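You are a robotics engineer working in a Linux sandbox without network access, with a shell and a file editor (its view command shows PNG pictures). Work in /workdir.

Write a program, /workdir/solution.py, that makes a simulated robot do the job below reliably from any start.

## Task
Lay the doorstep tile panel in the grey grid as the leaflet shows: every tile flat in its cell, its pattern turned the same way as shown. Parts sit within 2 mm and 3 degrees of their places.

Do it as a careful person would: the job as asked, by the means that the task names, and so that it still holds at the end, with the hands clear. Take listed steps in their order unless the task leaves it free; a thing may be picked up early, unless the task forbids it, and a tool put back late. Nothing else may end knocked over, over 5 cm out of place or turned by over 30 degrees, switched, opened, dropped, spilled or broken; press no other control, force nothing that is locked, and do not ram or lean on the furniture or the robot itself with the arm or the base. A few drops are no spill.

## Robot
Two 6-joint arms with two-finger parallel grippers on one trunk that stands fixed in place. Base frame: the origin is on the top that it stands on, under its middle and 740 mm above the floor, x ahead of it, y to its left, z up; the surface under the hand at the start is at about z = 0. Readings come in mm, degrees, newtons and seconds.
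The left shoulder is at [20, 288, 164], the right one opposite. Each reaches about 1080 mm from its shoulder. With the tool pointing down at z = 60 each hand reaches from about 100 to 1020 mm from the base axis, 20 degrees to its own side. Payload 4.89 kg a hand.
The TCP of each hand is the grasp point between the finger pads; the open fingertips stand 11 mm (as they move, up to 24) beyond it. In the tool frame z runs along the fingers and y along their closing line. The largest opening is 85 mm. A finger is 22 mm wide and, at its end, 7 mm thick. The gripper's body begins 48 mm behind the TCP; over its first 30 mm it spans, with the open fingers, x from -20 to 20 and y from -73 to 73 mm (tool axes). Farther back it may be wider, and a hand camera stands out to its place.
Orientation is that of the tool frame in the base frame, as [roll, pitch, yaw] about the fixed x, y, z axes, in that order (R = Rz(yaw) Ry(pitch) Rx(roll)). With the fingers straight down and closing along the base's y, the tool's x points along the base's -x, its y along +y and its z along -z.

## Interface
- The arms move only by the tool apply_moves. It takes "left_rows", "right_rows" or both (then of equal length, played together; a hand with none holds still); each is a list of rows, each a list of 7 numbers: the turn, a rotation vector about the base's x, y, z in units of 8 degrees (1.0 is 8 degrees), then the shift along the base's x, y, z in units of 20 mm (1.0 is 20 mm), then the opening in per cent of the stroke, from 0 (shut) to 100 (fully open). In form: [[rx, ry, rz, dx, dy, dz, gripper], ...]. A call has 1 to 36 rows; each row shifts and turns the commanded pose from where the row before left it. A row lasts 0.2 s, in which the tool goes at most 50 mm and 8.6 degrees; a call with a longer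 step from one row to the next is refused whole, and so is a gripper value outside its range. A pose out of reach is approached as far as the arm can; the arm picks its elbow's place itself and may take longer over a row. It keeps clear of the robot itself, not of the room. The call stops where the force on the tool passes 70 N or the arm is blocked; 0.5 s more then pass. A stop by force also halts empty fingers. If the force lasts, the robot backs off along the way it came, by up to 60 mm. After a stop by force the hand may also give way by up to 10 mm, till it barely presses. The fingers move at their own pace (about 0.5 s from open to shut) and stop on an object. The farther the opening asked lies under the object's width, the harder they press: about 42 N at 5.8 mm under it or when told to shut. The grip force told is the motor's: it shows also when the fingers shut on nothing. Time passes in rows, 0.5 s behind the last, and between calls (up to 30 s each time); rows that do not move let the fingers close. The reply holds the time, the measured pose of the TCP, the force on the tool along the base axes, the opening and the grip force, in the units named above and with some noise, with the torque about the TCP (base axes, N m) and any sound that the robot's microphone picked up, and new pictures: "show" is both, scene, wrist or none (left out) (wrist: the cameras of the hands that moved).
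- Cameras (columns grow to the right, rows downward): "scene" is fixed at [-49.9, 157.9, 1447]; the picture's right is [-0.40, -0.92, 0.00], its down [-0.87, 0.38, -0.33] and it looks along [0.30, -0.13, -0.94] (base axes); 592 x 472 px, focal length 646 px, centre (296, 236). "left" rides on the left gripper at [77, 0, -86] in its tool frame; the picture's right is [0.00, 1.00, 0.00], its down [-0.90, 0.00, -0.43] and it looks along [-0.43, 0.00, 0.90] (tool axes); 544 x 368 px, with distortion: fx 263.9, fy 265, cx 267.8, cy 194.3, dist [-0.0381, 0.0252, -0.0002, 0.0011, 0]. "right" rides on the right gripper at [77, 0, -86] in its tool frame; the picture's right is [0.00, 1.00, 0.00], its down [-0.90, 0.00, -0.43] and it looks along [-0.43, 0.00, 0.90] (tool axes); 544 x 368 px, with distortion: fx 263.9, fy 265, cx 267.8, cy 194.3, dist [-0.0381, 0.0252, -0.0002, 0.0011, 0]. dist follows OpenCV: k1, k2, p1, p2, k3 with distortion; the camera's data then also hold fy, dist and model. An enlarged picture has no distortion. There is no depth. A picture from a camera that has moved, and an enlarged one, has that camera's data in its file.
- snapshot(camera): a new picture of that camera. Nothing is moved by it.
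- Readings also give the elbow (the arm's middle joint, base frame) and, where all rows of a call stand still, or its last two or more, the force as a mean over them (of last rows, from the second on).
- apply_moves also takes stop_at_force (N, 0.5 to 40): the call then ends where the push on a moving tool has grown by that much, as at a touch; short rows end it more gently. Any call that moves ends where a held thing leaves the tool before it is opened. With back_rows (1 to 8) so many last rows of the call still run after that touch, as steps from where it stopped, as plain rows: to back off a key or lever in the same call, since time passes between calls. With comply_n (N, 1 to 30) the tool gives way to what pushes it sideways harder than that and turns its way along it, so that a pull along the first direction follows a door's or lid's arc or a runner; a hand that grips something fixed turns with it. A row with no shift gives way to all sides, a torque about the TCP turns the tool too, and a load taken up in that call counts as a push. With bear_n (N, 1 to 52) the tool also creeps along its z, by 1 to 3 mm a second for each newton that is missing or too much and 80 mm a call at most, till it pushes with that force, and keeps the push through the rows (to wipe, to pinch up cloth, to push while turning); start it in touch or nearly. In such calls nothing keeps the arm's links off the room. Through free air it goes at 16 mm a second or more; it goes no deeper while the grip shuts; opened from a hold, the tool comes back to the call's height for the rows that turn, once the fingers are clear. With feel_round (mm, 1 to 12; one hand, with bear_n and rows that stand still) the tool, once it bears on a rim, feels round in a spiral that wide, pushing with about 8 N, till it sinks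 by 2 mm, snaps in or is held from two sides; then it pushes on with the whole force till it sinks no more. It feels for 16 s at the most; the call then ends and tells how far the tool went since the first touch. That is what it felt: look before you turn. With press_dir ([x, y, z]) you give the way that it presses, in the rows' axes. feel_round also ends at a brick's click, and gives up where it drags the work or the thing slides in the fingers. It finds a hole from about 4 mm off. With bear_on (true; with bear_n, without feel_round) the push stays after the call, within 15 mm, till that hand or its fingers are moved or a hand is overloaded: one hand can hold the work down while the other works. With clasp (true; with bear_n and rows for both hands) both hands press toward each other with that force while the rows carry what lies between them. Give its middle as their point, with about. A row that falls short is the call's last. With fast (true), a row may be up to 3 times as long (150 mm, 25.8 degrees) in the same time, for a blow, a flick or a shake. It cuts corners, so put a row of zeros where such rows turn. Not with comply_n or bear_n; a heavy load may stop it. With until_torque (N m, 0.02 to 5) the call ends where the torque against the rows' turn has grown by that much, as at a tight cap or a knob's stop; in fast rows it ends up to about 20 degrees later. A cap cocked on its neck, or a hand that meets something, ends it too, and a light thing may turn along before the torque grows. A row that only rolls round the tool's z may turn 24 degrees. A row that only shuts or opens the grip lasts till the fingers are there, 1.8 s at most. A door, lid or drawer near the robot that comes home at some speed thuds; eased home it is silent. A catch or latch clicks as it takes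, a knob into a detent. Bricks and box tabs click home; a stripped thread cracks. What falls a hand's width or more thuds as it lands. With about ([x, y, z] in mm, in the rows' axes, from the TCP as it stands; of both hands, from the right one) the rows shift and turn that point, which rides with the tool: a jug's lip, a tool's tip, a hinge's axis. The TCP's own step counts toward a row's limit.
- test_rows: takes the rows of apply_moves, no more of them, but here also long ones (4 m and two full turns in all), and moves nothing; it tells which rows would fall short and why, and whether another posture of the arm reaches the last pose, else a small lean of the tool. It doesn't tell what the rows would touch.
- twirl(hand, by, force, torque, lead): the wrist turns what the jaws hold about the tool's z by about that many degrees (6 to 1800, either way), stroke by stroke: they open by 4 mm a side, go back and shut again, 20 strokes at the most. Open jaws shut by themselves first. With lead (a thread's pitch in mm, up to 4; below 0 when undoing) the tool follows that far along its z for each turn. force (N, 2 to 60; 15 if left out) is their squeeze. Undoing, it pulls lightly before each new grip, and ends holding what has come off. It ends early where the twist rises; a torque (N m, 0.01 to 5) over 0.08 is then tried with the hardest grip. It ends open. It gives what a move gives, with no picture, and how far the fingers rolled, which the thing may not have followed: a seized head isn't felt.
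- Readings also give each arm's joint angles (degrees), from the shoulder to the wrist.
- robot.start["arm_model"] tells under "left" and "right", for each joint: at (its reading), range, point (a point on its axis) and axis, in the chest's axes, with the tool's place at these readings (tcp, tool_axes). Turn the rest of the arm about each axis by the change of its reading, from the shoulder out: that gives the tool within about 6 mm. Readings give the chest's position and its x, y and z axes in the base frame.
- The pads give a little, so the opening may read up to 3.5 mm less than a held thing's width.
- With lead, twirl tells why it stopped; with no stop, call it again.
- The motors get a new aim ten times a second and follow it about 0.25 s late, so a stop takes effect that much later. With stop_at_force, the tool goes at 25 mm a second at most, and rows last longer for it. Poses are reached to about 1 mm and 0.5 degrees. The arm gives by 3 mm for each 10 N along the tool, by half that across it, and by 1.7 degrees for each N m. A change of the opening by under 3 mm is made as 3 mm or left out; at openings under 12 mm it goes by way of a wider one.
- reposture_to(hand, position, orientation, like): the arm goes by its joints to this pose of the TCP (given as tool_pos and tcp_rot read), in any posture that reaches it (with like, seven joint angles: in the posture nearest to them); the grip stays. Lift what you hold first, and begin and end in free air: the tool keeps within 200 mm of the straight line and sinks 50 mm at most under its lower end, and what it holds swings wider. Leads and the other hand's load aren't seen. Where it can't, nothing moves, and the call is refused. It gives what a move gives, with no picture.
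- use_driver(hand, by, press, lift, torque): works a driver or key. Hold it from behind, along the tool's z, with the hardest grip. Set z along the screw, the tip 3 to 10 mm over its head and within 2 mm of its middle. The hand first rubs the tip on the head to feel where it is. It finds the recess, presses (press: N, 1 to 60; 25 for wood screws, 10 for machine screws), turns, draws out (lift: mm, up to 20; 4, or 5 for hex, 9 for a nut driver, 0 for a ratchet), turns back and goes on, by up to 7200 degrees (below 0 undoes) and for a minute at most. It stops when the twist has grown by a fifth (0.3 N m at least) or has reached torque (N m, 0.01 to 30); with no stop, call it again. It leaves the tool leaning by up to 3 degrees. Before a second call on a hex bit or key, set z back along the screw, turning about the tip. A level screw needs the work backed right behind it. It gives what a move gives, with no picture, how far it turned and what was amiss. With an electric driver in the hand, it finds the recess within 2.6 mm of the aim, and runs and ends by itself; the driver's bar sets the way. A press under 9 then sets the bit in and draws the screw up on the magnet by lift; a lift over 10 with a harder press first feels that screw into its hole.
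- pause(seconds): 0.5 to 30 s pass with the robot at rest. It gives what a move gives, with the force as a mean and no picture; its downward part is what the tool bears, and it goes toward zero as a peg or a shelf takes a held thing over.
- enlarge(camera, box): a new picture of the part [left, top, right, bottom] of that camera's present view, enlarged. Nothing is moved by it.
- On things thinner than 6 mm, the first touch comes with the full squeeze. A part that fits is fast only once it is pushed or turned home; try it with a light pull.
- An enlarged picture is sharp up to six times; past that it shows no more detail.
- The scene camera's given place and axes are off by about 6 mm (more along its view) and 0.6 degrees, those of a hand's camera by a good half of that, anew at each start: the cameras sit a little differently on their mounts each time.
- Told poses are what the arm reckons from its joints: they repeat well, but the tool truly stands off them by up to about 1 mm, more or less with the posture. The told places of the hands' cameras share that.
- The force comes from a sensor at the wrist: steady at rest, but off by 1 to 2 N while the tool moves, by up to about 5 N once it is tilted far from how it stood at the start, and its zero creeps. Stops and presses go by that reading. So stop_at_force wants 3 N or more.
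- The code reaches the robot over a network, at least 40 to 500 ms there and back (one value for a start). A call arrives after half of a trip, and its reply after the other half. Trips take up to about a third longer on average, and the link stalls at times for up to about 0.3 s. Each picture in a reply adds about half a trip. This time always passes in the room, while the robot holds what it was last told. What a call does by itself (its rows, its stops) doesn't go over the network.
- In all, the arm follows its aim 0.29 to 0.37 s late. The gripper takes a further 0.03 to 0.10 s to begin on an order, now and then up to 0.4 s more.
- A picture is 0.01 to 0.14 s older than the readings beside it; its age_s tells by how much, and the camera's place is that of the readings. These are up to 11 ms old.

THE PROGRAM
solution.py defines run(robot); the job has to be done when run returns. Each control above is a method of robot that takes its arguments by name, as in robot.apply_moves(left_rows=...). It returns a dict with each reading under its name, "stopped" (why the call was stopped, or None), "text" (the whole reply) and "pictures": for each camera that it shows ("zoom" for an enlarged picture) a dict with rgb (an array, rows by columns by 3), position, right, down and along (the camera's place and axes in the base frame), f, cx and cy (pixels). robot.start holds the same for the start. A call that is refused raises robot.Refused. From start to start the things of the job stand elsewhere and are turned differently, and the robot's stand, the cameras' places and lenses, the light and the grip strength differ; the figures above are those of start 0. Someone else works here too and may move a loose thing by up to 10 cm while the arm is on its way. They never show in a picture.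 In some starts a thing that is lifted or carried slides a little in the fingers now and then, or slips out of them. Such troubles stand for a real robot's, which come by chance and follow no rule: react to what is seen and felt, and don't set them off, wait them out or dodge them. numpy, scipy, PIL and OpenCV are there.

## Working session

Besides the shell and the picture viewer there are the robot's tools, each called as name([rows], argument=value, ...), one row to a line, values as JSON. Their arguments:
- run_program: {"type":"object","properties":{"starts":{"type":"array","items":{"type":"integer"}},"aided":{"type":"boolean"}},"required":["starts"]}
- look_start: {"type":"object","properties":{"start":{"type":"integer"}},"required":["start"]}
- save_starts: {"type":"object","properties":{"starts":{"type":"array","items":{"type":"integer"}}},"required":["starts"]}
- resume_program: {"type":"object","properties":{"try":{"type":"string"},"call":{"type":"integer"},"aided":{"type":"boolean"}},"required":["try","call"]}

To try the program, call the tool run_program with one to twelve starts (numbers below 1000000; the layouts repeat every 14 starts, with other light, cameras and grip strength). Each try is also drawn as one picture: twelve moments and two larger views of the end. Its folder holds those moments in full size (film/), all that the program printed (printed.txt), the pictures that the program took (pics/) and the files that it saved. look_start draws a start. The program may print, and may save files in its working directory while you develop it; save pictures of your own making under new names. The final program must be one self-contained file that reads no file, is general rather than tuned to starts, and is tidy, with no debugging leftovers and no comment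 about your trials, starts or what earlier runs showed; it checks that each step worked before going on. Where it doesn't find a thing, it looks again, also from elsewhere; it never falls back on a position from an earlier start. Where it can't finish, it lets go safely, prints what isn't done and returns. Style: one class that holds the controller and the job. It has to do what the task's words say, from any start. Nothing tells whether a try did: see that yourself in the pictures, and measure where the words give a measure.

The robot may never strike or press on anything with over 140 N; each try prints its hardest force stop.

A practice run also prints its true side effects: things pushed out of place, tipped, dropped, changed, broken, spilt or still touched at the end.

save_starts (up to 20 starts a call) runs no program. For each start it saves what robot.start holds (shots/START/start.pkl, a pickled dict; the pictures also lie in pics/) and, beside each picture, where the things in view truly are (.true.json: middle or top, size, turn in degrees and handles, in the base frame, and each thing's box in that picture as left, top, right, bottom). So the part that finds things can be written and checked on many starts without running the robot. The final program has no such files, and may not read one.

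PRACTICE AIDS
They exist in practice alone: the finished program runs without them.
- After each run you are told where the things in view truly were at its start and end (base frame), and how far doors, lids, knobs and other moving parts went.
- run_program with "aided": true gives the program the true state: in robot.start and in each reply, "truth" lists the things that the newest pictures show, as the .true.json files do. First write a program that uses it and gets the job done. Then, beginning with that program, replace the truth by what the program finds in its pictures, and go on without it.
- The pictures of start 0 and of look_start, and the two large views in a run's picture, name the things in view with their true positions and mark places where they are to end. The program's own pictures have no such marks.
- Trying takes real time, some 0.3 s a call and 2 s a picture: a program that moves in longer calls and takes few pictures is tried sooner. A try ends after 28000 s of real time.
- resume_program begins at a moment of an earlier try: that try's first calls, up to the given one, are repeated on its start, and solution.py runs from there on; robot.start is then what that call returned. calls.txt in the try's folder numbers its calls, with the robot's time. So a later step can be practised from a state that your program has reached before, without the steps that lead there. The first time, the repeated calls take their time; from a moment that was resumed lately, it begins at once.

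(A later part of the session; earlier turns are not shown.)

run_program(starts=[56,57,58,59,60,61,62,63,64,65,66,67])

```text
start 56: the program ran to its end; ended at 1018 s after 662 calls; force stops 0; side effects: none; picture: runs/020_start56/film.png
truly, at the start (base frame, mm): flower tile middle [448.0, -173.0, 6.0], turned 124.0 degrees; black triangle tile middle [254.0, 168.0, 6.0], turned 3.0 degrees; black triangle tile middle [96.0, 4.0, 6.0], turned -117.0 degrees; black triangle tile middle [137.0, -128.0, 6.0], turned 13.0 degrees; black triangle tile middle [126.0, -269.0, 6.0], turned 156.0 degrees; red oblong tile middle [179.0, -23.0, 6.0], turned 51.0 degrees; red oblong tile middle [390.0, -399.0, 6.0], turned -19.0 degrees; green oblong tile middle [85.0, 286.0, 6.0], turned 36.0 degrees; blue fan tile middle [484.0, 74.0, 6.0], turned -117.0 degrees; blue fan tile middle [502.0, 360.0, 6.0], turned 3.0 degrees; blue fan tile middle [473.0, -298.0, 6.0], turned 19.0 degrees; blue fan tile middle [434.0, 224.0, 6.0], turned -170.0 degrees; sawtooth border tile middle [326.0, -317.0, 6.0], turned -91.0 degrees; sawtooth border tile middle [353.0, 225.0, 6.0], turned -14.0 degrees; leaflet middle [653.0, -28.0, 133.0], turned -90.0 degrees
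truly, at the end (base frame, mm): flower tile middle [320.0, -10.0, 12.0], turned 135.0 degrees; black triangle tile middle [297.0, -32.0, 12.0], turned 180.0 degrees; black triangle tile middle [343.0, 12.0, 12.0], turned 0.0 degrees; black triangle tile middle [343.0, -33.0, 12.0], turned -90.0 degrees; black triangle tile middle [297.0, 13.0, 12.0], turned 89.0 degrees; red oblong tile middle [257.0, -11.0, 12.0], turned 90.0 degrees; green oblong tile middle [320.0, -73.0, 12.0], turned 0.0 degrees; red oblong tile middle [383.0, -10.0, 12.0], turned -90.0 degrees; green oblong tile middle [320.0, 52.0, 12.0], turned 0.0 degrees; blue fan tile middle [257.0, 53.0, 12.0], turned 91.0 degrees; blue fan tile middle [383.0, 52.0, 12.0], turned 0.0 degrees; blue fan tile middle [257.0, -73.0, 12.0], turned 180.0 degrees; sawtooth border tile middle [320.0, 88.0, 12.0], turned 90.0 degrees; sawtooth border tile middle [320.0, -108.0, 12.0], turned -90.0 degrees

start 57: the program ran to its end; ended at 1705 s after 908 calls; force stops 0; side effects: none; picture: runs/020_start57/film.png
truly, at the start (base frame, mm): flower tile middle [420.0, -199.0, 6.0], turned 119.0 degrees; black triangle tile middle [388.0, 170.0, 6.0], turned 119.0 degrees; black triangle tile middle [496.0, -285.0, 6.0], turned -179.0 degrees; red oblong tile middle [219.0, 366.0, 6.0], turned 121.0 degrees; green oblong tile middle [294.0, -216.0, 6.0], turned -91.0 degrees; red oblong tile middle [365.0, -477.0, 6.0], turned 92.0 degrees; blue fan tile middle [468.0, 78.0, 6.0], turned -59.0 degrees; blue fan tile middle [482.0, 249.0, 6.0], turned 131.0 degrees; blue fan tile middle [484.0, -16.0, 6.0], turned 11.0 degrees; sawtooth border tile middle [292.0, -355.0, 6.0],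 turned -89.0 degrees; sawtooth border tile middle [137.0, 202.0, 6.0], turned -137.0 degrees; leaflet middle [628.0, -68.0, 133.0], turned -90.0 degrees
truly, at the end (base frame, mm): flower tile middle [320.0, -10.0, 12.0], turned 135.0 degrees; black triangle tile middle [343.0, 13.0, 12.0], turned 0.0 degrees; black triangle tile middle [342.0, -33.0, 12.0], turned -90.0 degrees; black triangle tile middle [297.0, 13.0, 12.0], turned 90.0 degrees; red oblong tile middle [383.0, -10.0, 12.0], turned 90.0 degrees; red oblong tile middle [257.0, -10.0, 12.0], turned 90.0 degrees; green oblong tile middle [320.0, 53.0, 12.0], turned 0.0 degrees; blue fan tile middle [383.0, 53.0, 12.0], turned 0.0 degrees; blue fan tile middle [383.0, -73.0, 12.0], turned -90.0 degrees; sawtooth border tile middle [320.0, 88.0, 12.0], turned 90.0 degrees; sawtooth border tile middle [320.0, -108.0, 12.0], turned -90.0 degrees
Lost hold of a tile (green oblong).
Lost hold of a tile (green oblong).
Lost hold of a tile (red oblong).
Lost hold of a tile (sawtooth).
Lost hold of a tile (fan).

start 58: the program ran to its end; ended at 1249 s after 761 calls; force stops 0; side effects: none; picture: runs/020_start58/film.png
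truly, at the start (base frame, mm): flower tile middle [201.0, -390.0, 6.0], turned -58.0 degrees; black triangle tile middle [167.0, 57.0, 6.0], turned -127.0 degrees; black triangle tile middle [422.0, -274.0, 6.0], turned 174.0 degrees; black triangle tile middle [236.0, -293.0, 6.0], turned -94.0 degrees; red oblong tile middle [326.0, 78.0, 6.0], turned 14.0 degrees; green oblong tile middle [93.0, -142.0, 6.0], turned 26.0 degrees; red oblong tile middle [510.0, -446.0, 6.0], turned -171.0 degrees; green oblong tile middle [255.0, 354.0, 6.0], turned -158.0 degrees; blue fan tile middle [467.0, -87.0, 6.0], turned 64.0 degrees; blue fan tile middle [581.0, 185.0, 6.0], turned 165.0 degrees; blue fan tile middle [31.0, -231.0, 6.0], turned -58.0 degrees; blue fan tile middle [480.0, -165.0, 6.0], turned 52.0 degrees; sawtooth border tile middle [330.0, -500.0, 6.0], turned 84.0 degrees; sawtooth border tile middle [243.0, 186.0, 6.0], turned -121.0 degrees; leaflet middle [636.0, -84.0, 133.0], turned -90.0 degrees
truly, at the end (base frame, mm): flower tile middle [320.0, -110.0, 12.0], turned -45.0 degrees; black triangle tile middle [297.0, -133.0, 12.0], turned 180.0 degrees; black triangle tile middle [343.0, -87.0, 12.0], turned 0.0 degrees; black triangle tile middle [343.0, -133.0, 12.0], turned -90.0 degrees; black triangle tile middle [297.0, -87.0, 12.0], turned 90.0 degrees; red oblong tile middle [257.0, -110.0, 12.0], turned 90.0 degrees; green oblong tile middle [320.0, -173.0, 12.0], turned 0.0 degrees; red oblong tile middle [383.0, -110.0, 12.0], turned -90.0 degrees; green oblong tile middle [320.0, -47.0, 12.0], turned 180.0 degrees; blue fan tile middle [257.0, -47.0, 12.0], turned 90.0 degrees; blue fan tile middle [383.0, -47.0, 12.0], turned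 0.0 degrees; blue fan tile middle [257.0, -173.0, 12.0], turned 180.0 degrees; sawtooth border tile middle [320.0, -208.0, 12.0], turned -90.0 degrees; sawtooth border tile middle [320.0, -12.0, 12.0], turned 90.0 degrees
Lost hold of a tile (triangle).
Lost hold of a tile (green oblong).
Lost hold of a tile (red oblong).
Lost hold of a tile (sawtooth).

start 59: the program ran to its end; ended at 1169 s after 776 calls; force stops 0; side effects: none; picture: runs/020_start59/film.png
truly, at the start (base frame, mm): flower tile middle [405.0, -247.0, 6.0], turned 55.0 degrees; black triangle tile middle [8.0, 240.0, 6.0], turned -54.0 degrees; black triangle tile middle [117.0, 74.0, 6.0], turned -107.0 degrees; black triangle tile middle [187.0, -173.0, 6.0], turned -156.0 degrees; black triangle tile middle [21.0, -169.0, 6.0], turned -46.0 degrees; red oblong tile middle [-15.0, 122.0, 6.0], turned -63.0 degrees; green oblong tile middle [289.0, -188.0, 6.0], turned -26.0 degrees; red oblong tile middle [389.0, -371.0, 6.0], turned 18.0 degrees; blue fan tile middle [408.0, -24.0, 6.0], turned -79.0 degrees; blue fan tile middle [415.0, 135.0, 6.0], turned 138.0 degrees; blue fan tile middle [200.0, -349.0, 6.0], turned -36.0 degrees; blue fan tile middle [461.0, 384.0, 6.0], turned 57.0 degrees; sawtooth border tile middle [142.0, -282.0, 6.0], turned 83.0 degrees; sawtooth border tile middle [369.0, 341.0, 6.0], turned -2.0 degrees; leaflet middle [570.0, 28.0, 133.0], turned -91.0 degrees
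truly, at the end (base frame, mm): flower tile middle [271.0, 40.0, 12.0], turned 45.0 degrees; black triangle tile middle [247.0, 62.0, 12.0], turned 90.0 degrees; black triangle tile middle [293.0, 17.0, 12.0], turned -90.0 degrees; black triangle tile middle [247.0, 17.0, 12.0], turned 180.0 degrees; black triangle tile middle [293.0, 63.0, 12.0], turned 0.0 degrees; red oblong tile middle [207.0, 40.0, 12.0], turned -91.0 degrees; green oblong tile middle [270.0, -23.0, 12.0], turned 0.0 degrees; red oblong tile middle [333.0, 40.0, 12.0], turned 90.0 degrees; green oblong tile middle [270.0, 103.0, 12.0], turned 0.0 degrees; blue fan tile middle [207.0, -23.0, 12.0], turned 180.0 degrees; blue fan tile middle [207.0, 103.0, 12.0], turned 91.0 degrees; blue fan tile middle [333.0, 103.0, 12.0], turned 0.0 degrees; blue fan tile middle [333.0, -23.0, 12.0], turned -90.0 degrees; sawtooth border tile middle [270.0, 138.0, 12.0], turned 90.0 degrees; sawtooth border tile middle [270.0, -58.0, 12.0], turned -90.0 degrees

start 60: the program ran to its end; ended at 1291 s after 809 calls; force stops 0; side effects: none; picture: runs/020_start60/film.png
truly, at the start (base frame, mm): flower tile middle [267.0, -330.0, 6.0], turned -89.0 degrees; black triangle tile middle [249.0, 52.0, 6.0], turned 63.0 degrees; black triangle tile middle [109.0, 61.0, 6.0], turned -9.0 degrees; black triangle tile middle [320.0, -505.0, 6.0], turned 50.0 degrees; black triangle tile middle [463.0, -191.0, 6.0], turned -57.0 degrees; red oblong tile middle [453.0, 115.0, 6.0], turned 103.0 degrees; green oblong tile middle [163.0, -53.0, 6.0], turned 121.0 degrees; red oblong tile middle [139.0, -199.0, 6.0], turned -82.0 degrees; green oblong tile middle [295.0, 137.0, 6.0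], turned -13.0 degrees; blue fan tile middle [226.0, 336.0, 6.0], turned 124.0 degrees; blue fan tile middle [373.0, 244.0, 6.0], turned -21.0 degrees; blue fan tile middle [472.0, -504.0, 6.0], turned -36.0 degrees; blue fan tile middle [470.0, 11.0, 6.0], turned -32.0 degrees; sawtooth border tile middle [234.0, -569.0, 6.0], turned -86.0 degrees; sawtooth border tile middle [172.0, 224.0, 6.0], turned -111.0 degrees; leaflet middle [626.0, -42.0, 133.0], turned -95.0 degrees
truly, at the end (base frame, mm): flower tile middle [320.0, -110.0, 12.0], turned -45.0 degrees; black triangle tile middle [297.0, -133.0, 12.0], turned -180.0 degrees; black triangle tile middle [297.0, -87.0, 12.0], turned 90.0 degrees; black triangle tile middle [343.0, -88.0, 12.0], turned 0.0 degrees; black triangle tile middle [343.0, -133.0, 12.0], turned -90.0 degrees; red oblong tile middle [257.0, -110.0, 12.0], turned 90.0 degrees; green oblong tile middle [320.0, -48.0, 12.0], turned -180.0 degrees; red oblong tile middle [383.0, -110.0, 12.0], turned -90.0 degrees; green oblong tile middle [320.0, -173.0, 12.0], turned 0.0 degrees; blue fan tile middle [383.0, -47.0, 12.0], turned 0.0 degrees; blue fan tile middle [257.0, -173.0, 12.0], turned 180.0 degrees; blue fan tile middle [383.0, -173.0, 12.0], turned -90.0 degrees; blue fan tile middle [257.0, -47.0, 12.0], turned 90.0 degrees; sawtooth border tile middle [320.0, -208.0, 12.0], turned -90.0 degrees; sawtooth border tile middle [320.0, -12.0, 12.0], turned 90.0 degrees
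Lost hold of a tile (triangle).

start 61: the program ran to its end; ended at 1190 s after 799 calls; force stops 0; side effects: none; picture: runs/020_start61/film.png
truly, at the start (base frame, mm): flower tile middle [328.0, -203.0, 6.0], turned -3.0 degrees; black triangle tile middle [324.0, 248.0, 6.0], turned -132.0 degrees; black triangle tile middle [457.0, 288.0, 6.0], turned 40.0 degrees; black triangle tile middle [315.0, -109.0, 6.0], turned -146.0 degrees; red oblong tile middle [350.0, 499.0, 6.0], turned 82.0 degrees; green oblong tile middle [464.0, -56.0, 6.0], turned 39.0 degrees; red oblong tile middle [108.0, 91.0, 6.0], turned -13.0 degrees; green oblong tile middle [479.0, 54.0, 6.0], turned -31.0 degrees; blue fan tile middle [71.0, 187.0, 6.0], turned 80.0 degrees; blue fan tile middle [390.0, 294.0, 6.0], turned 83.0 degrees; blue fan tile middle [405.0, -165.0, 6.0], turned -146.0 degrees; blue fan tile middle [395.0, 218.0, 6.0], turned 161.0 degrees; sawtooth border tile middle [333.0, -355.0, 6.0], turned 94.0 degrees; sawtooth border tile middle [288.0, 362.0, 6.0], turned 78.0 degrees; leaflet middle [643.0, 23.0, 133.0], turned -89.0 degrees
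truly, at the end (base frame, mm): flower tile middle [320.0, 40.0, 12.0], turned -45.0 degrees; black triangle tile middle [297.0, 17.0, 12.0], turned 180.0 degrees; black triangle tile middle [343.0, 17.0, 12.0], turned -91.0 degrees; black triangle tile middle [343.0, 62.0, 12.0], turned 0.0 degrees; black triangle tile middle [297.0, 63.0, 12.0], turned 91.0 degrees; red oblong tile middle [258.0, 40.0, 12.0], turned 90.0 degrees; green oblong tile middle [320.0, 102.0, 12.0], turned 0.0 degrees; red oblong tile middle [383.0, 40.0, 12.0], turned -90.0 degrees; green oblong tile middle [320.0, -23.0, 12.0], turned 0.0 degrees; blue fan tile middle [383.0, 103.0, 12.0], turned 0.0 degrees; blue fan tile middle [257.0, 103.0, 12.0], turned 90.0 degrees; blue fan tile middle [383.0, -23.0, 12.0], turned -91.0 degrees; blue fan tile middle [257.0, -23.0, 12.0], turned 180.0 degrees; sawtooth border tile middle [320.0, -58.0, 12.0], turned -90.0 degrees; sawtooth border tile middle [320.0, 138.0, 12.0], turned 90.0 degrees
Lost hold of a tile (green oblong).
Lost hold of a tile (red oblong).
Lost hold of a tile (fan).

start 62: the program ran to its end; ended at 1162 s after 715 calls; force stops 0; side effects: none; picture: runs/020_start62/film.png
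truly, at the start (base frame, mm): flower tile middle [232.0, -285.0, 6.0], turned 13.0 degrees; black triangle tile middle [503.0, -10.0, 6.0], turned 129.0 degrees; black triangle tile middle [355.0, 56.0, 6.0], turned -68.0 degrees; black triangle tile middle [159.0, -219.0, 6.0], turned 10.0 degrees; black triangle tile middle [407.0, -384.0, 6.0], turned -47.0 degrees; red oblong tile middle [346.0, 323.0, 6.0], turned -111.0 degrees; green oblong tile middle [314.0, -474.0, 6.0], turned -12.0 degrees; red oblong tile middle [512.0, -405.0, 6.0], turned -136.0 degrees; green oblong tile middle [114.0, -108.0, 6.0], turned -158.0 degrees; blue fan tile middle [128.0, 229.0, 6.0], turned 96.0 degrees; blue fan tile middle [484.0, 155.0, 6.0], turned 93.0 degrees; blue fan tile middle [475.0, -151.0, 6.0], turned 122.0 degrees; sawtooth border tile middle [356.0, 179.0, 6.0], turned 167.0 degrees; leaflet middle [648.0, -116.0, 133.0], turned -88.0 degrees
truly, at the end (base frame, mm): flower tile middle [320.0, -110.0, 12.0], turned 45.0 degrees; black triangle tile middle [343.0, -87.0, 12.0], turned 0.0 degrees; black triangle tile middle [298.0, -133.0, 12.0], turned -180.0 degrees; black triangle tile middle [297.0, -87.0, 12.0], turned 90.0 degrees; black triangle tile middle [343.0, -133.0, 12.0], turned -90.0 degrees; red oblong tile middle [257.0, -110.0, 12.0], turned -90.0 degrees; green oblong tile middle [320.0, -47.0, 12.0], turned 0.0 degrees; red oblong tile middle [383.0, -110.0, 12.0], turned -90.0 degrees; green oblong tile middle [320.0, -173.0, 12.0], turned -180.0 degrees; blue fan tile middle [383.0, -173.0, 12.0], turned -90.0 degrees; blue fan tile middle [257.0, -173.0, 12.0], turned 180.0 degrees; blue fan tile middle [383.0, -47.0,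 12.0], turned 0.0 degrees; blue fan tile middle [257.0, -47.0, 12.0], turned 90.0 degrees; sawtooth border tile middle [320.0, -12.0, 12.0], turned 90.0 degrees; sawtooth border tile middle [320.0, -208.0, 12.0], turned -90.0 degrees

start 63: the program ran to its end; ended at 1543 s after 815 calls; force stops 0; side effects: none; picture: runs/020_start63/film.png
truly, at the start (base frame, mm): flower tile middle [307.0, -96.0, 6.0], turned 35.0 degrees; black triangle tile middle [155.0, 251.0, 6.0], turned 138.0 degrees; black triangle tile middle [132.0, 517.0, 6.0], turned -175.0 degrees; black triangle tile middle [420.0, -321.0, 6.0], turned -60.0 degrees; black triangle tile middle [140.0, 71.0, 6.0], turned -87.0 degrees; red oblong tile middle [465.0, 190.0, 6.0], turned 79.0 degrees; green oblong tile middle [540.0, -170.0, 6.0], turned -2.0 degrees; red oblong tile middle [127.0, -26.0, 6.0], turned 28.0 degrees; green oblong tile middle [288.0, 301.0, 6.0], turned 66.0 degrees; blue fan tile middle [489.0, 102.0, 6.0], turned 172.0 degrees; blue fan tile middle [246.0, 390.0, 6.0], turned -63.0 degrees; blue fan tile middle [475.0, 14.0, 6.0], turned 41.0 degrees; blue fan tile middle [502.0, 339.0, 6.0], turned -94.0 degrees; sawtooth border tile middle [232.0, -303.0, 6.0], turned -175.0 degrees; sawtooth border tile middle [408.0, 324.0, 6.0], turned 147.0 degrees; leaflet middle [636.0, 87.0, 133.0], turned -89.0 degrees
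truly, at the end (base frame, mm): flower tile middle [320.0, 90.0, 12.0], turned 45.0 degrees; black triangle tile middle [342.0, 113.0, 12.0], turned 0.0 degrees; black triangle tile middle [297.0, 113.0, 12.0], turned 90.0 degrees; black triangle tile middle [343.0, 67.0, 12.0], turned -91.0 degrees; black triangle tile middle [298.0, 67.0, 12.0], turned -180.0 degrees; red oblong tile middle [257.0, 90.0, 12.0], turned 90.0 degrees; green oblong tile middle [320.0, 27.0, 12.0], turned 0.0 degrees; red oblong tile middle [383.0, 90.0, 12.0], turned 90.0 degrees; green oblong tile middle [320.0, 153.0, 12.0], turned 0.0 degrees; blue fan tile middle [257.0, 27.0, 12.0], turned 180.0 degrees; blue fan tile middle [383.0, 153.0, 12.0], turned 0.0 degrees; blue fan tile middle [257.0, 153.0, 12.0], turned 90.0 degrees; blue fan tile middle [383.0, 27.0, 12.0], turned -90.0 degrees; sawtooth border tile middle [320.0, 188.0, 12.0], turned 90.0 degrees; sawtooth border tile middle [320.0, -8.0, 12.0], turned -90.0 degrees
Lost hold of a tile (red oblong).
Lost hold of a tile (sawtooth).

start 64: the program ran to its end; ended at 1199 s after 804 calls; force stops 0; side effects: none; picture: runs/020_start64/film.png
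truly, at the start (base frame, mm): flower tile middle [444.0, -179.0, 6.0], turned 149.0 degrees; black triangle tile middle [167.0, 228.0, 6.0], turned 88.0 degrees; black triangle tile middle [71.0, 296.0, 6.0], turned 22.0 degrees; black triangle tile middle [468.0, 88.0, 6.0], turned 92.0 degrees; black triangle tile middle [193.0, 4.0, 6.0], turned 90.0 degrees; red oblong tile middle [117.0, 93.0, 6.0], turned 158.0 degrees; green oblong tile middle [233.0, -145.0, 6.0], turned -150.0 degrees; red oblong tile middle [273.0, -263.0, 6.0], turned 41.0 degrees; green oblong tile middle [330.0, 257.0, 6.0], turned 115.0 degrees; blue fan tile middle [474.0, 466.0, 6.0], turned -69.0 degrees; blue fan tile middle [172.0, 173.0, 6.0], turned -4.0 degrees; blue fan tile middle [466.0, -71.0, 6.0], turned 12.0 degrees; blue fan tile middle [444.0, 258.0, 6.0], turned -20.0 degrees; sawtooth border tile middle [354.0, -394.0, 6.0], turned 92.0 degrees; sawtooth border tile middle [255.0, 304.0, 6.0], turned 1.0 degrees; leaflet middle [637.0, 55.0, 133.0], turned -85.0 degrees
truly, at the end (base frame, mm): flower tile middle [320.0, 39.0, 12.0], turned 135.0 degrees; black triangle tile middle [343.0, 62.0, 12.0], turned 0.0 degrees; black triangle tile middle [297.0, 63.0, 12.0], turned 90.0 degrees; black triangle tile middle [343.0, 17.0, 12.0], turned -90.0 degrees; black triangle tile middle [298.0, 17.0, 12.0], turned 180.0 degrees; red oblong tile middle [383.0, 40.0, 12.0], turned -90.0 degrees; green oblong tile middle [321.0, 102.0, 12.0], turned -180.0 degrees; red oblong tile middle [257.0, 40.0, 12.0], turned 90.0 degrees; green oblong tile middle [320.0, -23.0, 12.0], turned 180.0 degrees; blue fan tile middle [383.0, 103.0, 12.0], turned 0.0 degrees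; blue fan tile middle [257.0, 103.0, 12.0], turned 91.0 degrees; blue fan tile middle [257.0, -23.0, 12.0], turned 180.0 degrees; blue fan tile middle [383.0, -23.0, 12.0], turned -89.0 degrees; sawtooth border tile middle [320.0, -58.0, 12.0], turned -90.0 degrees; sawtooth border tile middle [320.0, 138.0, 12.0], turned 90.0 degrees
Lost hold of a tile (red oblong).
Lost hold of a tile (sawtooth).
Lost hold of a tile (fan).

start 65: the program ran to its end; ended at 628 s after 383 calls; force stops 0; side effects: none; picture: runs/020_start65/film.png
truly, at the start (base frame, mm): flower tile middle [414.0, -208.0, 6.0], turned -43.0 degrees; black triangle tile middle [206.0, 225.0, 6.0], turned -165.0 degrees; black triangle tile middle [117.0, 51.0, 6.0], turned 125.0 degrees; black triangle tile middle [139.0, -87.0, 6.0], turned 73.0 degrees; red oblong tile middle [65.0, 293.0, 6.0], turned -60.0 degrees; green oblong tile middle [-6.0, -245.0, 6.0], turned -86.0 degrees; red oblong tile middle [220.0, -207.0, 6.0], turned -170.0 degrees; green oblong tile middle [348.0, 338.0, 6.0], turned 180.0 degrees; blue fan tile middle [396.0, 200.0, 6.0], turned -118.0 degrees; blue fan tile middle [553.0, 292.0, 6.0], turned 12.0 degrees; blue fan tile middle [426.0, 19.0, 6.0], turned -80.0 degrees; sawtooth border tile middle [383.0, -383.0, 6.0], turned -13.0 degrees; sawtooth border tile middle [316.0, 487.0, 6.0], turned 13.0 degrees; leaflet middle [588.0, 13.0, 133.0], turned -91.0 degrees
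truly, at the end (base frame, mm): flower tile middle [414.0, -208.0, 6.0], turned -43.0 degrees; black triangle tile middle [292.0, 63.0, 12.0], turned 0.0 degrees; black triangle tile middle [234.0, 42.0, 17.0], turned 1.0 degrees; black triangle tile middle [248.0, 17.0, 12.0], turned -180.0 degrees; black triangle tile middle [292.0, 17.0, 12.0], turned -90.0 degrees; red oblong tile middle [65.0, 293.0, 6.0], turned -60.0 degrees; green oblong tile middle [-6.0, -245.0, 6.0], turned -86.0 degrees; red oblong tile middle [220.0, -207.0, 6.0], turned -170.0 degrees; green oblong tile middle [348.0, 338.0, 6.0], turned 180.0 degrees; blue fan tile middle [396.0, 200.0, 6.0], turned -118.0 degrees; blue fan tile middle [553.0, 292.0, 6.0], turned 12.0 degrees; blue fan tile middle [65.0, -299.0, 6.0], turned -27.0 degrees; blue fan tile middle [426.0, 19.0, 6.0], turned -80.0 degrees; sawtooth border tile middle [383.0, -383.0, 6.0], turned -13.0 degrees; sawtooth border tile middle [316.0, 487.0, 6.0], turned 13.0 degrees
Lost hold of a tile (triangle).
Lost hold of a tile (triangle).
Not laid: triangle, flower, green oblong, green oblong, red oblong, red oblong, sawtooth, sawtooth, fan, fan, fan, fan

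start 66: the program ran to its end; ended at 1242 s after 679 calls; force stops 0; side effects: none; picture: runs/020_start66/film.png
truly, at the start (base frame, mm): flower tile middle [84.0, -182.0, 6.0], turned -128.0 degrees; black triangle tile middle [230.0, -179.0, 6.0], turned 10.0 degrees; black triangle tile middle [244.0, 201.0, 6.0], turned 56.0 degrees; black triangle tile middle [368.0, -205.0, 6.0], turned -23.0 degrees; red oblong tile middle [220.0, 401.0, 6.0], turned -19.0 degrees; green oblong tile middle [105.0, -76.0, 6.0], turned -47.0 degrees; red oblong tile middle [425.0, -288.0, 6.0], turned -53.0 degrees; green oblong tile middle [428.0, 209.0, 6.0], turned -141.0 degrees; blue fan tile middle [477.0, -17.0, 6.0], turned -138.0 degrees; blue fan tile middle [451.0, 325.0, 6.0], turned 3.0 degrees; blue fan tile middle [542.0, -253.0, 6.0], turned -16.0 degrees; blue fan tile middle [328.0, 326.0, 6.0], turned -108.0 degrees; sawtooth border tile middle [409.0, -470.0, 6.0], turned 82.0 degrees; sawtooth border tile middle [191.0, 320.0, 6.0], turned 102.0 degrees; leaflet middle [640.0, 36.0, 133.0], turned -92.0 degrees
truly, at the end (base frame, mm): flower tile middle [320.0, -9.0, 12.0], turned -45.0 degrees; black triangle tile middle [297.0, 13.0, 12.0], turned 90.0 degrees; black triangle tile middle [343.0, -33.0, 12.0], turned -90.0 degrees; black triangle tile middle [343.0, 13.0, 12.0], turned -1.0 degrees; black triangle tile middle [298.0, -33.0, 12.0], turned -180.0 degrees; red oblong tile middle [383.0, -10.0, 12.0], turned -90.0 degrees; green oblong tile middle [320.0, 53.0, 12.0], turned 0.0 degrees; red oblong tile middle [257.0, -10.0, 12.0], turned -90.0 degrees; green oblong tile middle [320.0, -73.0, 12.0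], turned -179.0 degrees; blue fan tile middle [257.0, 53.0, 12.0], turned 90.0 degrees; blue fan tile middle [383.0, -73.0, 12.0], turned -90.0 degrees; blue fan tile middle [383.0, 53.0, 12.0], turned -1.0 degrees; blue fan tile middle [257.0, -73.0, 12.0], turned 180.0 degrees; sawtooth border tile middle [320.0, -108.0, 12.0], turned -90.0 degrees; sawtooth border tile middle [320.0, 88.0, 12.0], turned 90.0 degrees

start 67: the program ran to its end; ended at 997 s after 723 calls; force stops 0; side effects: none; picture: runs/020_start67/film.png
truly, at the start (base frame, mm): flower tile middle [465.0, -97.0, 6.0], turned -177.0 degrees; black triangle tile middle [136.0, -19.0, 6.0], turned -110.0 degrees; black triangle tile middle [481.0, 267.0, 6.0], turned 11.0 degrees; black triangle tile middle [283.0, -266.0, 6.0], turned -31.0 degrees; black triangle tile middle [480.0, 79.0, 6.0], turned 145.0 degrees; red oblong tile middle [524.0, 420.0, 6.0], turned -14.0 degrees; green oblong tile middle [262.0, -191.0, 6.0], turned -23.0 degrees; red oblong tile middle [155.0, -227.0, 6.0], turned -95.0 degrees; green oblong tile middle [247.0, 224.0, 6.0], turned 174.0 degrees; blue fan tile middle [116.0, 73.0, 6.0], turned -98.0 degrees; blue fan tile middle [117.0, 211.0, 6.0], turned -94.0 degrees; blue fan tile middle [392.0, 217.0, 6.0], turned -142.0 degrees; sawtooth border tile middle [461.0, -321.0, 6.0], turned -70.0 degrees; sawtooth border tile middle [241.0, 406.0, 6.0], turned -69.0 degrees; leaflet middle [645.0, -12.0, 133.0], turned -91.0 degrees
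truly, at the end (base frame, mm): flower tile middle [320.0, 40.0, 12.0], turned -135.0 degrees; black triangle tile middle [297.0, 17.0, 12.0], turned -179.0 degrees; black triangle tile middle [342.0, 63.0, 12.0], turned 0.0 degrees; black triangle tile middle [297.0, 62.0, 12.0], turned 90.0 degrees; black triangle tile middle [342.0, 17.0, 12.0], turned -90.0 degrees; red oblong tile middle [257.0, 39.0, 12.0], turned -90.0 degrees; green oblong tile middle [320.0, -23.0, 12.0], turned 0.0 degrees; red oblong tile middle [383.0, 40.0, 12.0], turned -90.0 degrees; green oblong tile middle [320.0, 102.0, 12.0], turned 180.0 degrees; blue fan tile middle [257.0, -23.0, 12.0], turned -180.0 degrees; blue fan tile middle [383.0, -23.0, 12.0], turned -91.0 degrees; blue fan tile middle [383.0, 103.0, 12.0], turned 0.0 degrees; blue fan tile middle [257.0, 103.0, 12.0], turned 89.0 degrees; sawtooth border tile middle [320.0, -58.0, 12.0], turned -90.0 degrees; sawtooth border tile middle [320.0, 138.0, 12.0], turned 90.0 degrees
Lost hold of a tile (triangle).
Lost hold of a tile (red oblong).
```

```bash
cd /workdir/dev; cat v.sh; cat lib.py; python3 s.py 020_start{56,57,58,59,60,61,62,63,64,65,66,67}; ls ../runs/020_start57 ../runs/020_start57/film
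```

```text
# usage: v.sh run from to [grep -v pattern]
awk -v a=$2 -v b=$3 '$1>=a && $1<=b' /workdir/runs/$1*/log.txt | grep -vE "${4:-look v| fit |touch_down (left|right)|settle (left|right)|let_go|sight_grid|measure_held (left|right)}" | sed -E 's/ +/ /g; s/\[ /[/g; s/ \]/]/g; s/\. /.0 /g; s/\([0-9]+s\)//; s/(\.[0-9])[0-9]/\1/g; s/\.0\b//g; s/(kind|pose)=//g; s/ w [0-9.]+ \[[^]]*\]//' | cut -c1-${W:-170}
import pickle,numpy as np,cv2,sys,glob,time,json,importlib.util
np.set_printoptions(precision=2,suppress=True,linewidth=170)
src=''.join(open(f'/workdir/dev/{n}').read() for n in sorted(__import__('os').listdir('/workdir/dev')) if n[1]=='_' and n.endswith('.py'))
exec(compile(src,'main','exec'))
open('/tmp/main.py','w').write(src)
def survey(s):
    V,T,st=pickle.load(open(glob.glob(f'/workdir/runs/008_start{s}/out.pkl')[0],'rb'))
    for v in V: v.image=v.image.astype(np.float32)
    things={}
    for tr in T+[st['truth']]:
        for x in (tr['things'] if isinstance(tr,dict) else tr or []): things[x['name'],tuple(x['centre'])]=x
    class R: start=st
    t=TileLayer(R);T=list(things.values())
    L=[x for x in T if x['name']=='leaflet'][0]
    t.leaflet=pose(*L['centre'][:2],0,L['yaw']+90)@pose(-90,0,0,0,-60)
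    for v in V:
        o=OTHER[v.hand];c=coordinates(t.parking(o));t.reading[o+'_tool_pos']=c[:3];t.reading[o+'_tcp_rot']=c[:2:-1]
        t.furnish(v,v.hand,v.tool)
    return t,V,T
def mosaic(ims,cols,name='/tmp/a.png'):
    h=max(i.shape[0] for i in ims);w=max(i.shape[1] for i in ims)
    out=np.zeros((h*((len(ims)+cols-1)//cols),w*cols,3),np.uint8)
    for k,i in enumerate(ims):
        i=np.nan_to_num(i).clip(0,255)
        if i.ndim==2:i=np.dstack([i]*3)
        out[k//cols*h:k//cols*h+i.shape[0],k%cols*w:k%cols*w+i.shape[1]]=i
    cv2.imwrite(name,out[...,::-1])
NAMES={'flower tile':'flower','black triangle tile':'triangle','red oblong tile':'red oblong','green oblong tile':'green oblong','blue fan tile':'fan','sawtooth border tile':'sawtooth'}
def true_pose(x):
    k=NAMES[x['name']];F=pose(*x['centre'][:2],x['centre'][2]+6,x['yaw'])
    if k=='triangle':F=F@pose(9,9,0,-45)
    if k=='sawtooth':F=F@pose(yaw=-90)
    return k,F
def draw(v,kind,F,size=300,feet=True,reach=1):
    sh=SHAPES[kind];c=project(v.camera,v,F[:3,3]);r=np.abs(project(v.camera,v,place(F,np.r_[sh.corners,sh.corners-(0,0,12)]))-c).max()*1.15
    k=size/2/r;M=np.array([[k,0,size/2-k*c[0]],[0,k,size/2-k*c[1]]])
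    im=cv2.warpAffine(v.image,M,(size,size),flags=cv2.INTER_CUBIC).clip(0,255).astype(np.uint8)
    e=find_edges(v,sh,F,reach,feet)
    if e:
        for p,q,f in zip(project(v.camera,v,place(F,e.marks)),e.pixels,e.found):
            p=tuple((16*(M@[*p,1])).astype(int).tolist());q=tuple((16*(M@[*q,1])).astype(int).tolist())
            cv2.circle(im,p,20,(0,255,0) if f else (255,0,0),-1,cv2.LINE_AA,4)
            if f: cv2.line(im,p,q,(255,0,255),1,cv2.LINE_AA,4)
    return im
def label(im,s): cv2.putText(im,s,(3,12),0,.42,(255,255,0));return im
def load(run):
    V,F,S=pickle.load(open(glob.glob(f'/workdir/runs/{run}*/out.pkl')[0],'rb'))
    return Lazy(V),F,S
class Lazy:
    def __init__(s,V): s.V=V
    def __len__(s): return len(s.V)
    def __getitem__(s,i):
        v=s.V[i]
        return SimpleNamespace(**{**vars(v),'image':cv2.imdecode(v.image,1).astype(np.float32)})
def history(run,name,a=0,b=1e9,tol=1.5):
    V,F,S=load(run);known=[]
    calls={int(l.split('look v')[1]):int(l.split()[0]) for l in open(glob.glob(f'/workdir/runs/{run}*/log.txt')[0]) if 'look v' in l}
    for i in range(len(V)):
        for x in V.V[i].truth or []:
            if name in x['name'] and not any(np.abs(np.subtract(x['centre'],k)).max()<=tol for k in known):
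                known.append(x['centre'])
                if a<=calls[i]<=b: print(f"@{calls[i]} v{i} {[int(c) for c in x['centre']]} {int(x['yaw'])}",end='; ')
    print()
020_start56 gre@318:gpspr check@622
020_start57 gre@289:p0p!Ir^r^r^r^r^r^Bvp0vpspr red@490:ps!vpr saw@542:psp!Ivpspr fan@710:p!IrBvpspr check@868
020_start58 tri@104:p!r gre@288:p!Ivpr gre@337:p0vpspr red@391:p!0vpr saw@500:p!Ivpspr check@711 m
020_start59 gre@340:gggpspr saw@518:ggpspr check@736
020_start60 tri@187:psp!Ivpspr check@697 m B fan@740:vr check@759 m
020_start61 tri@209:gpr gre@314:p0vvpr red@401:psp!Ivpspr fan@598:p!IrBvpspr check@749 m
020_start62 gre@313:p0pspr check@665 m
020_start63 tri@206:g5pspr red@425:p!Ivpspr saw@543:p!0vpr check@775
020_start64 tri@222:gggpspr red@430:p0vpr saw@481:p!r saw@514:p0pspr fan@666:p!Ivp0p0p0p0p0pspr check@764
020_start65 tri@124:psp!Ivvggpsp!0vpspr tri@251:ggpspr tri@297:g20 FAIL check@297 tri@318:g20 FAIL check@318 tri@339:g20 FAIL check@339 tri@360:g20 FAIL check@360
020_start66 check@629 m
020_start67 tri@129:p0vpr red@380:psp!0vpr check@683
../runs/020_start57:
calls.txt
film
film.png
log.txt
out.pkl
pics
printed.txt
solution.py

../runs/020_start57/film:
00_0s.png
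01_52s.png
02_101s.png
03_165s.png
04_262s.png
05_403s.png
06_618s.png
07_760s.png
08_935s.png
09_1155s.png
10_1424s.png
11_1705s.png
```

View /workdir/runs/020_start57/film.png

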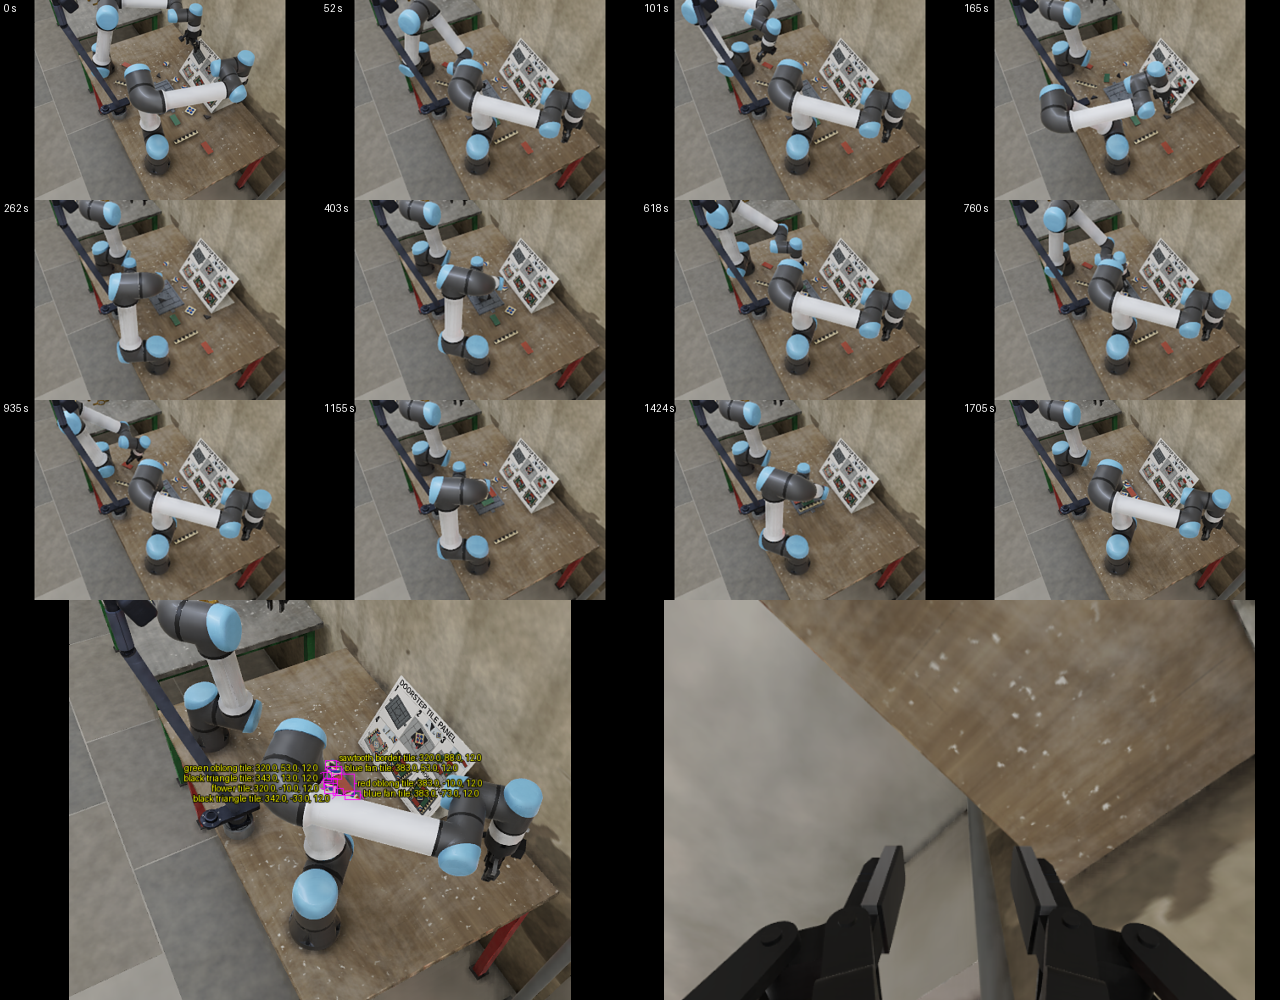

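```bash
cd /workdir/dev; W=150 sh v.sh 020_start65 124 318 'look v| fit |touch_down|settle|let_go|sight_grid|measure_held|put_down|rub|= drag None' | uniq | head -120
```

```text
 124 181.3 = press_home True [241.4 9.7 107 135 0 -0.3] 
 124 181.3 = bed_in True [241.4 9.7 107 135 0 -0.3] 
 124 181.3 = lay True 
 124 181.3 lay triangle [-31.2 -31.2 7 135 0 0.]
 124 181.3 pick {triangle [106.8 55.6 12 79.6 0 0.]} [-31.2 -31.2 7 135 0 0.] {hand=right way=[right, 0, 15] tool=[106.6 54.3 24.4 79.6 15 -0.] room=8
 127 184.4 examine right {triangle [106.8 55.6 12 79.6 0 0.]}
 128 184.4 = examine {triangle [106.7 53.5 12 78.4 0 0.]} [109.7 71.2 86.5 79.7 15.1 0.3] 
 133 194 = pick {hand=right way=[right, 0, 15] tool=[106.4 52.2 24.4 78.4 15 0.] room=7.9 direct=False effort=2525} [106.5 52.1 50.5 78.5 15 -0.3] 
 133 194 stage right [-31.2 -31.2 7 135 0 0.]
 138 203.2 = stage None [138.5 104.7 91.3 33.4 15.2 -0.1] 
 138 203.2 pick {triangle [130.1 99.7 12.4 33.3 0.2 0.3]} [-31.2 -31.2 7 135 0 0.] {hand=right way=[right, 180, 0] tool=[130.2 99.7 22.8 -146.6 -0.2 -
 141 209.2 examine right {triangle [130.1 99.7 12.4 33.3 0.2 0.3]}
 142 209.2 = examine {triangle [129.5 99.6 12 32.8 0 0.]} [131.3 100.7 86.3 -146.7 -0.3 -0.6] 
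 147 218.8 = pick {hand=right way=[right, 180, 0] tool=[129.5 99.6 22.3 -147.1 0 0.] room=17 direct=True effort=604.2} [129.5 100 55.5 -146.8 0.2 -0.3
 147 218.8 insert right [-31.2 -31.2 7 135 0 0.]
 149 218.8 STOP stopped in row 15 (right hand): the held thing left the tool; the commanded pose is now the measured one
 149 222.5 GO FAILED right [302.1 8.1 55.7 44.8 0.1 -0.2] [245.1 37.5 55 100 0.4 0.1] stopped in row 15 (right hand): the held thing left the tool; th
 149 222.5 = insert False [245.1 37.5 55 100 0.4 0.1] 
 151 226.2 survey left [244.7 37.3 35.1] 240 [triangle] 0
 156 235.4 examine left {triangle [243.6 49.3 23 -45 0 0.]}
 160 238.6 = examine None [262.2 106.2 139.2 29.7 19.9 -0.2] 
 160 238.6 = survey None [262.2 106.2 139.2 29.7 19.9 -0.2] 
 160 238.6 survey right [244.7 37.3 35.1] 300 [triangle] 0.2
 165 248.5 examine right {triangle [37 -171 12 -144 0 0.]}
 166 248.5 = examine None [245.3 41.7 201.3 -90.2 5.1 -0.1] 
 166 248.5 examine right {triangle [243.3 52.3 23 -37.5 0 0.]}
 170 253.2 = examine {triangle [243.8 48.4 16.5 -43.9 7.2 -7]} [295.7 41.1 206 -90.2 5.2 -0.1] 
 170 253.2 = survey None [295.7 41.1 206 -90.2 5.2 -0.1] 
 170 253.2 drag {triangle [243.8 48.4 16.5 -43.9 7.2 -7]} [-31.2 -31.2 7 135 0 0.]
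 170 253.2 pick {triangle [247.3 -361.5 12 -146.8 0 0.]} [-31.2 -31.2 7 135 0 0.] {hand=right way=[right, 180, 15] tool=[246.2 -362.2 24.4 33.1 15 0.]
 173 259.1 examine right {triangle [247.3 -361.5 12 -146.8 0 0.]}
 174 259.1 = examine {triangle [250.5 -362.1 12 -147.1 0 0.]} [259.9 -352.4 88 32.9 14.9 -0.2] 
 179 269 = pick {hand=right way=[right, 180, 15] tool=[249.4 -362.8 24.4 32.8 15 0.] room=10.5 direct=False effort=2421} [249.4 -362.5 50.1 33 15 0.] 
 179 269 stage right [-31.2 -31.2 7 135 0 0.]
 184 277.8 = stage None [338.9 -354.3 90.9 32.9 15 0.] 
 184 277.8 pick {triangle [330.3 -360 11.8 -147.1 0 0.]} [-31.2 -31.2 7 135 0 0.] {hand=right way=[right, 180, 0] tool=[330.3 -360 22.2 32.8 0 0.] roo
 187 279.5 examine right {triangle [330.3 -360 11.8 -147.1 0 0.]}
 188 279.5 = examine {triangle [330.7 -360.9 12 -147.3 0 0.]} [330.5 -359.7 87.6 32.9 0.2 -0.1] 
 193 287 STOP stopped in row 6 (right hand): the held thing left the tool; the commanded pose is now the measured one
 195 292.2 = pick None [330.5 -360.7 120.6 32.4 0.2 -0.] 
 195 292.2 survey right [330.7 -360.8 35.1] 240 [triangle] 0
 198 294.2 examine right {triangle [327 -349 12 -144 0 0.]}
 199 294.2 = examine {triangle [325.7 -349.6 12 -146.2 0 0.]} [372 -336.6 134.2 30.1 20 -0.3] 
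 199 294.2 examine right {triangle [373 -439 12 -104 0 0.]}
 203 299.4 = examine None [346.9 -293.4 139.5 30.1 19.9 -0.3] 
 203 299.4 = survey None [346.9 -293.4 139.5 30.1 19.9 -0.3] 
 203 299.4 pick {triangle [325.7 -349.6 12 -146.2 0 0.]} [-31.2 -31.2 7 135 0 0.] {hand=right way=[right, 0, 0] tool=[325.7 -349.6 22.3 -146.2 0 0.] r
 206 307.1 examine right {triangle [325.7 -349.6 12 -146.2 0 0.]}
 207 307.1 = examine {triangle [324.6 -349.3 12 -145.7 0 0.]} [326.1 -348.8 87 -146.2 0.2 0.2] 
 212 316.9 = pick {hand=right way=[right, 0, 0] tool=[324.6 -349.3 22.3 -145.7 0 0.] room=13.3 direct=False effort=2002.8} [325 -349 48.7 -145.6 0 0.]
 212 316.9 stage right [-31.2 -31.2 7 135 0 0.]
 217 325.3 = stage None [350.4 -320.1 90.8 -145.7 0.1 0.] 
 217 325.3 pick {triangle [350.2 -320.2 12.2 -145.7 0.1 -0.]} [-31.2 -31.2 7 135 0 0.] {hand=right way=[right, 180, 0] tool=[350.1 -320.2 22.6 34.2 -0
 220 331.3 examine right {triangle [350.2 -320.2 12.2 -145.7 0.1 -0.]}
 221 331.3 = examine {triangle [351.1 -320.9 12 -146.3 0 0.]} [350.6 -319.6 88 34.3 -0.3 0.2] 
 232 352.6 = pick {hand=right way=[right, 180, 0] tool=[351.1 -320.9 22.3 33.6 0 0.] room=28.3 direct=True effort=403.4} [351 -320.5 55.3 33.4 0 0.4] 
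 232 352.6 insert right [-31.2 -31.2 7 135 0 0.]
 241 364.8 = insert True [302.1 9.1 37.9 45.6 -0.1 1.] 
 243 368.5 bed_in right triangle [-31.2 -31.2 7 135 0 0.]
 245 368.5 press_home right triangle [302.3 8.3 18.4 -135.4 -0 -0.3] [302.3 8.3 18.4 -135.4 -0 -0.3] 1.5 False
 251 378.7 = press_home True [300.7 10.1 107.1 44.7 -0.2 -0.] 
 251 378.7 = bed_in True [300.7 10.1 107.1 44.7 -0.2 -0.] 
 251 378.7 = lay True 
 251 378.7 lay triangle [31.2 -31.2 7 -135 0 0.]
 251 378.7 drag {triangle [243.8 48.4 16.5 -43.9 7.2 -7]} [31.2 -31.2 7 -135 0 0.]
 251 378.7 pick {triangle [200.3 214.3 12 149.5 0 0.]} [31.2 -31.2 7 -135 0 0.] {hand=left way=[left, 180, 15] tool=[199.1 215 24.4 -30.4 15 0.] room=
 256 387.9 examine left {triangle [200.3 214.3 12 149.5 0 0.]}
 257 387.9 = examine {triangle [200.8 213.4 12 149.9 0 0.]} [212.5 206.4 87.7 -30.4 15 0.1] 
 262 397.2 = pick {hand=left way=[left, 180, 15] tool=[199.7 214 24.4 -30 15 0.] room=33.6 direct=False effort=2421.1} [199.5 213.6 50.1 -29.8 15.1 0.
 262 397.2 stage left [31.2 -31.2 7 -135 0 0.]
 267 405.6 = stage None [259 214.3 91.1 -29.8 15.1 0.1] 
 267 405.6 pick {triangle [250 220.4 12.5 149.9 0 0.]} [31.2 -31.2 7 -135 0 0.] {hand=left way=[left, 0, 0] tool=[250 220.4 22.9 149.9 0 0.] room=14 d
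 270 411.6 examine left {triangle [250 220.4 12.5 149.9 0 0.]}
 271 411.6 = examine {triangle [248.8 220.3 12 150.1 0 0.]} [250.5 222.1 88.6 149.9 -0.1 0.2] 
 276 420.8 = pick {hand=left way=[left, 0, 0] tool=[248.8 220.3 22.3 150.1 0 0.] room=13.2 direct=True effort=598.1} [248.9 219.8 55.3 150.3 -0.5 -0.3
 276 420.8 insert left [31.2 -31.2 7 -135 0 0.]
 287 439.4 = insert True [301.1 70.1 37.9 -45.1 -0.7 -0.4] 
 289 443.1 bed_in left triangle [31.2 -31.2 7 -135 0 0.]
 291 443.1 press_home left triangle [301.6 70.1 18.5 -45.3 0.1 -0.1] [301.6 70.1 18.5 -45.3 0.1 -0.1] 1.5 False
 297 453.2 = press_home True [299.9 68.2 107.3 -45.1 0.2 0.2] 
 297 453.2 = bed_in True [299.9 68.2 107.3 -45.1 0.2 0.2] 
 297 453.2 = lay True 
 297 453.2 lay triangle [31.2 31.2 7 -45 0 0.]
 297 453.2 drag {triangle [243.8 48.4 16.5 -43.9 7.2 -7]} [31.2 31.2 7 -45 0 0.]
 297 453.2 = lay False 
 297 453.2 check_panel
 300 465.8 press_home left triangle [238.4 7.3 18.4 134.7 -0.1 -0.] [238.4 7.3 18.4 134.7 -0.1 -0.] 1.5
 306 476.1 = press_home True [240.3 8.6 107.1 -45.1 0 -0.1] 
 306 476.1 press_home left triangle [300.9 7 18.3 -135.2 0 -0.1] [300.9 7 18.3 -135.2 0 -0.1] 1.5
 312 486.3 = press_home True [299.4 8.7 106.5 -44.7 0.1 -0.2] 
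 312 486.3 press_home left triangle [301.2 69.6 18.4 -45.2 0.1 0.] [301.2 69.6 18.4 -45.2 0.1 0.] 1.5
 318 495.8 = press_home True [300.5 68.4 106.8 -44.7 0.2 -0.2] 
 318 495.8 = check_panel None 
 318 495.8 lay triangle [31.2 31.2 7 -45 0 0.]
 318 495.8 drag {triangle [243.8 48.4 16.5 -43.9 7.2 -7]} [31.2 31.2 7 -45 0 0.]
 318 495.8 = lay False 
 318 495.8 check_panel
```

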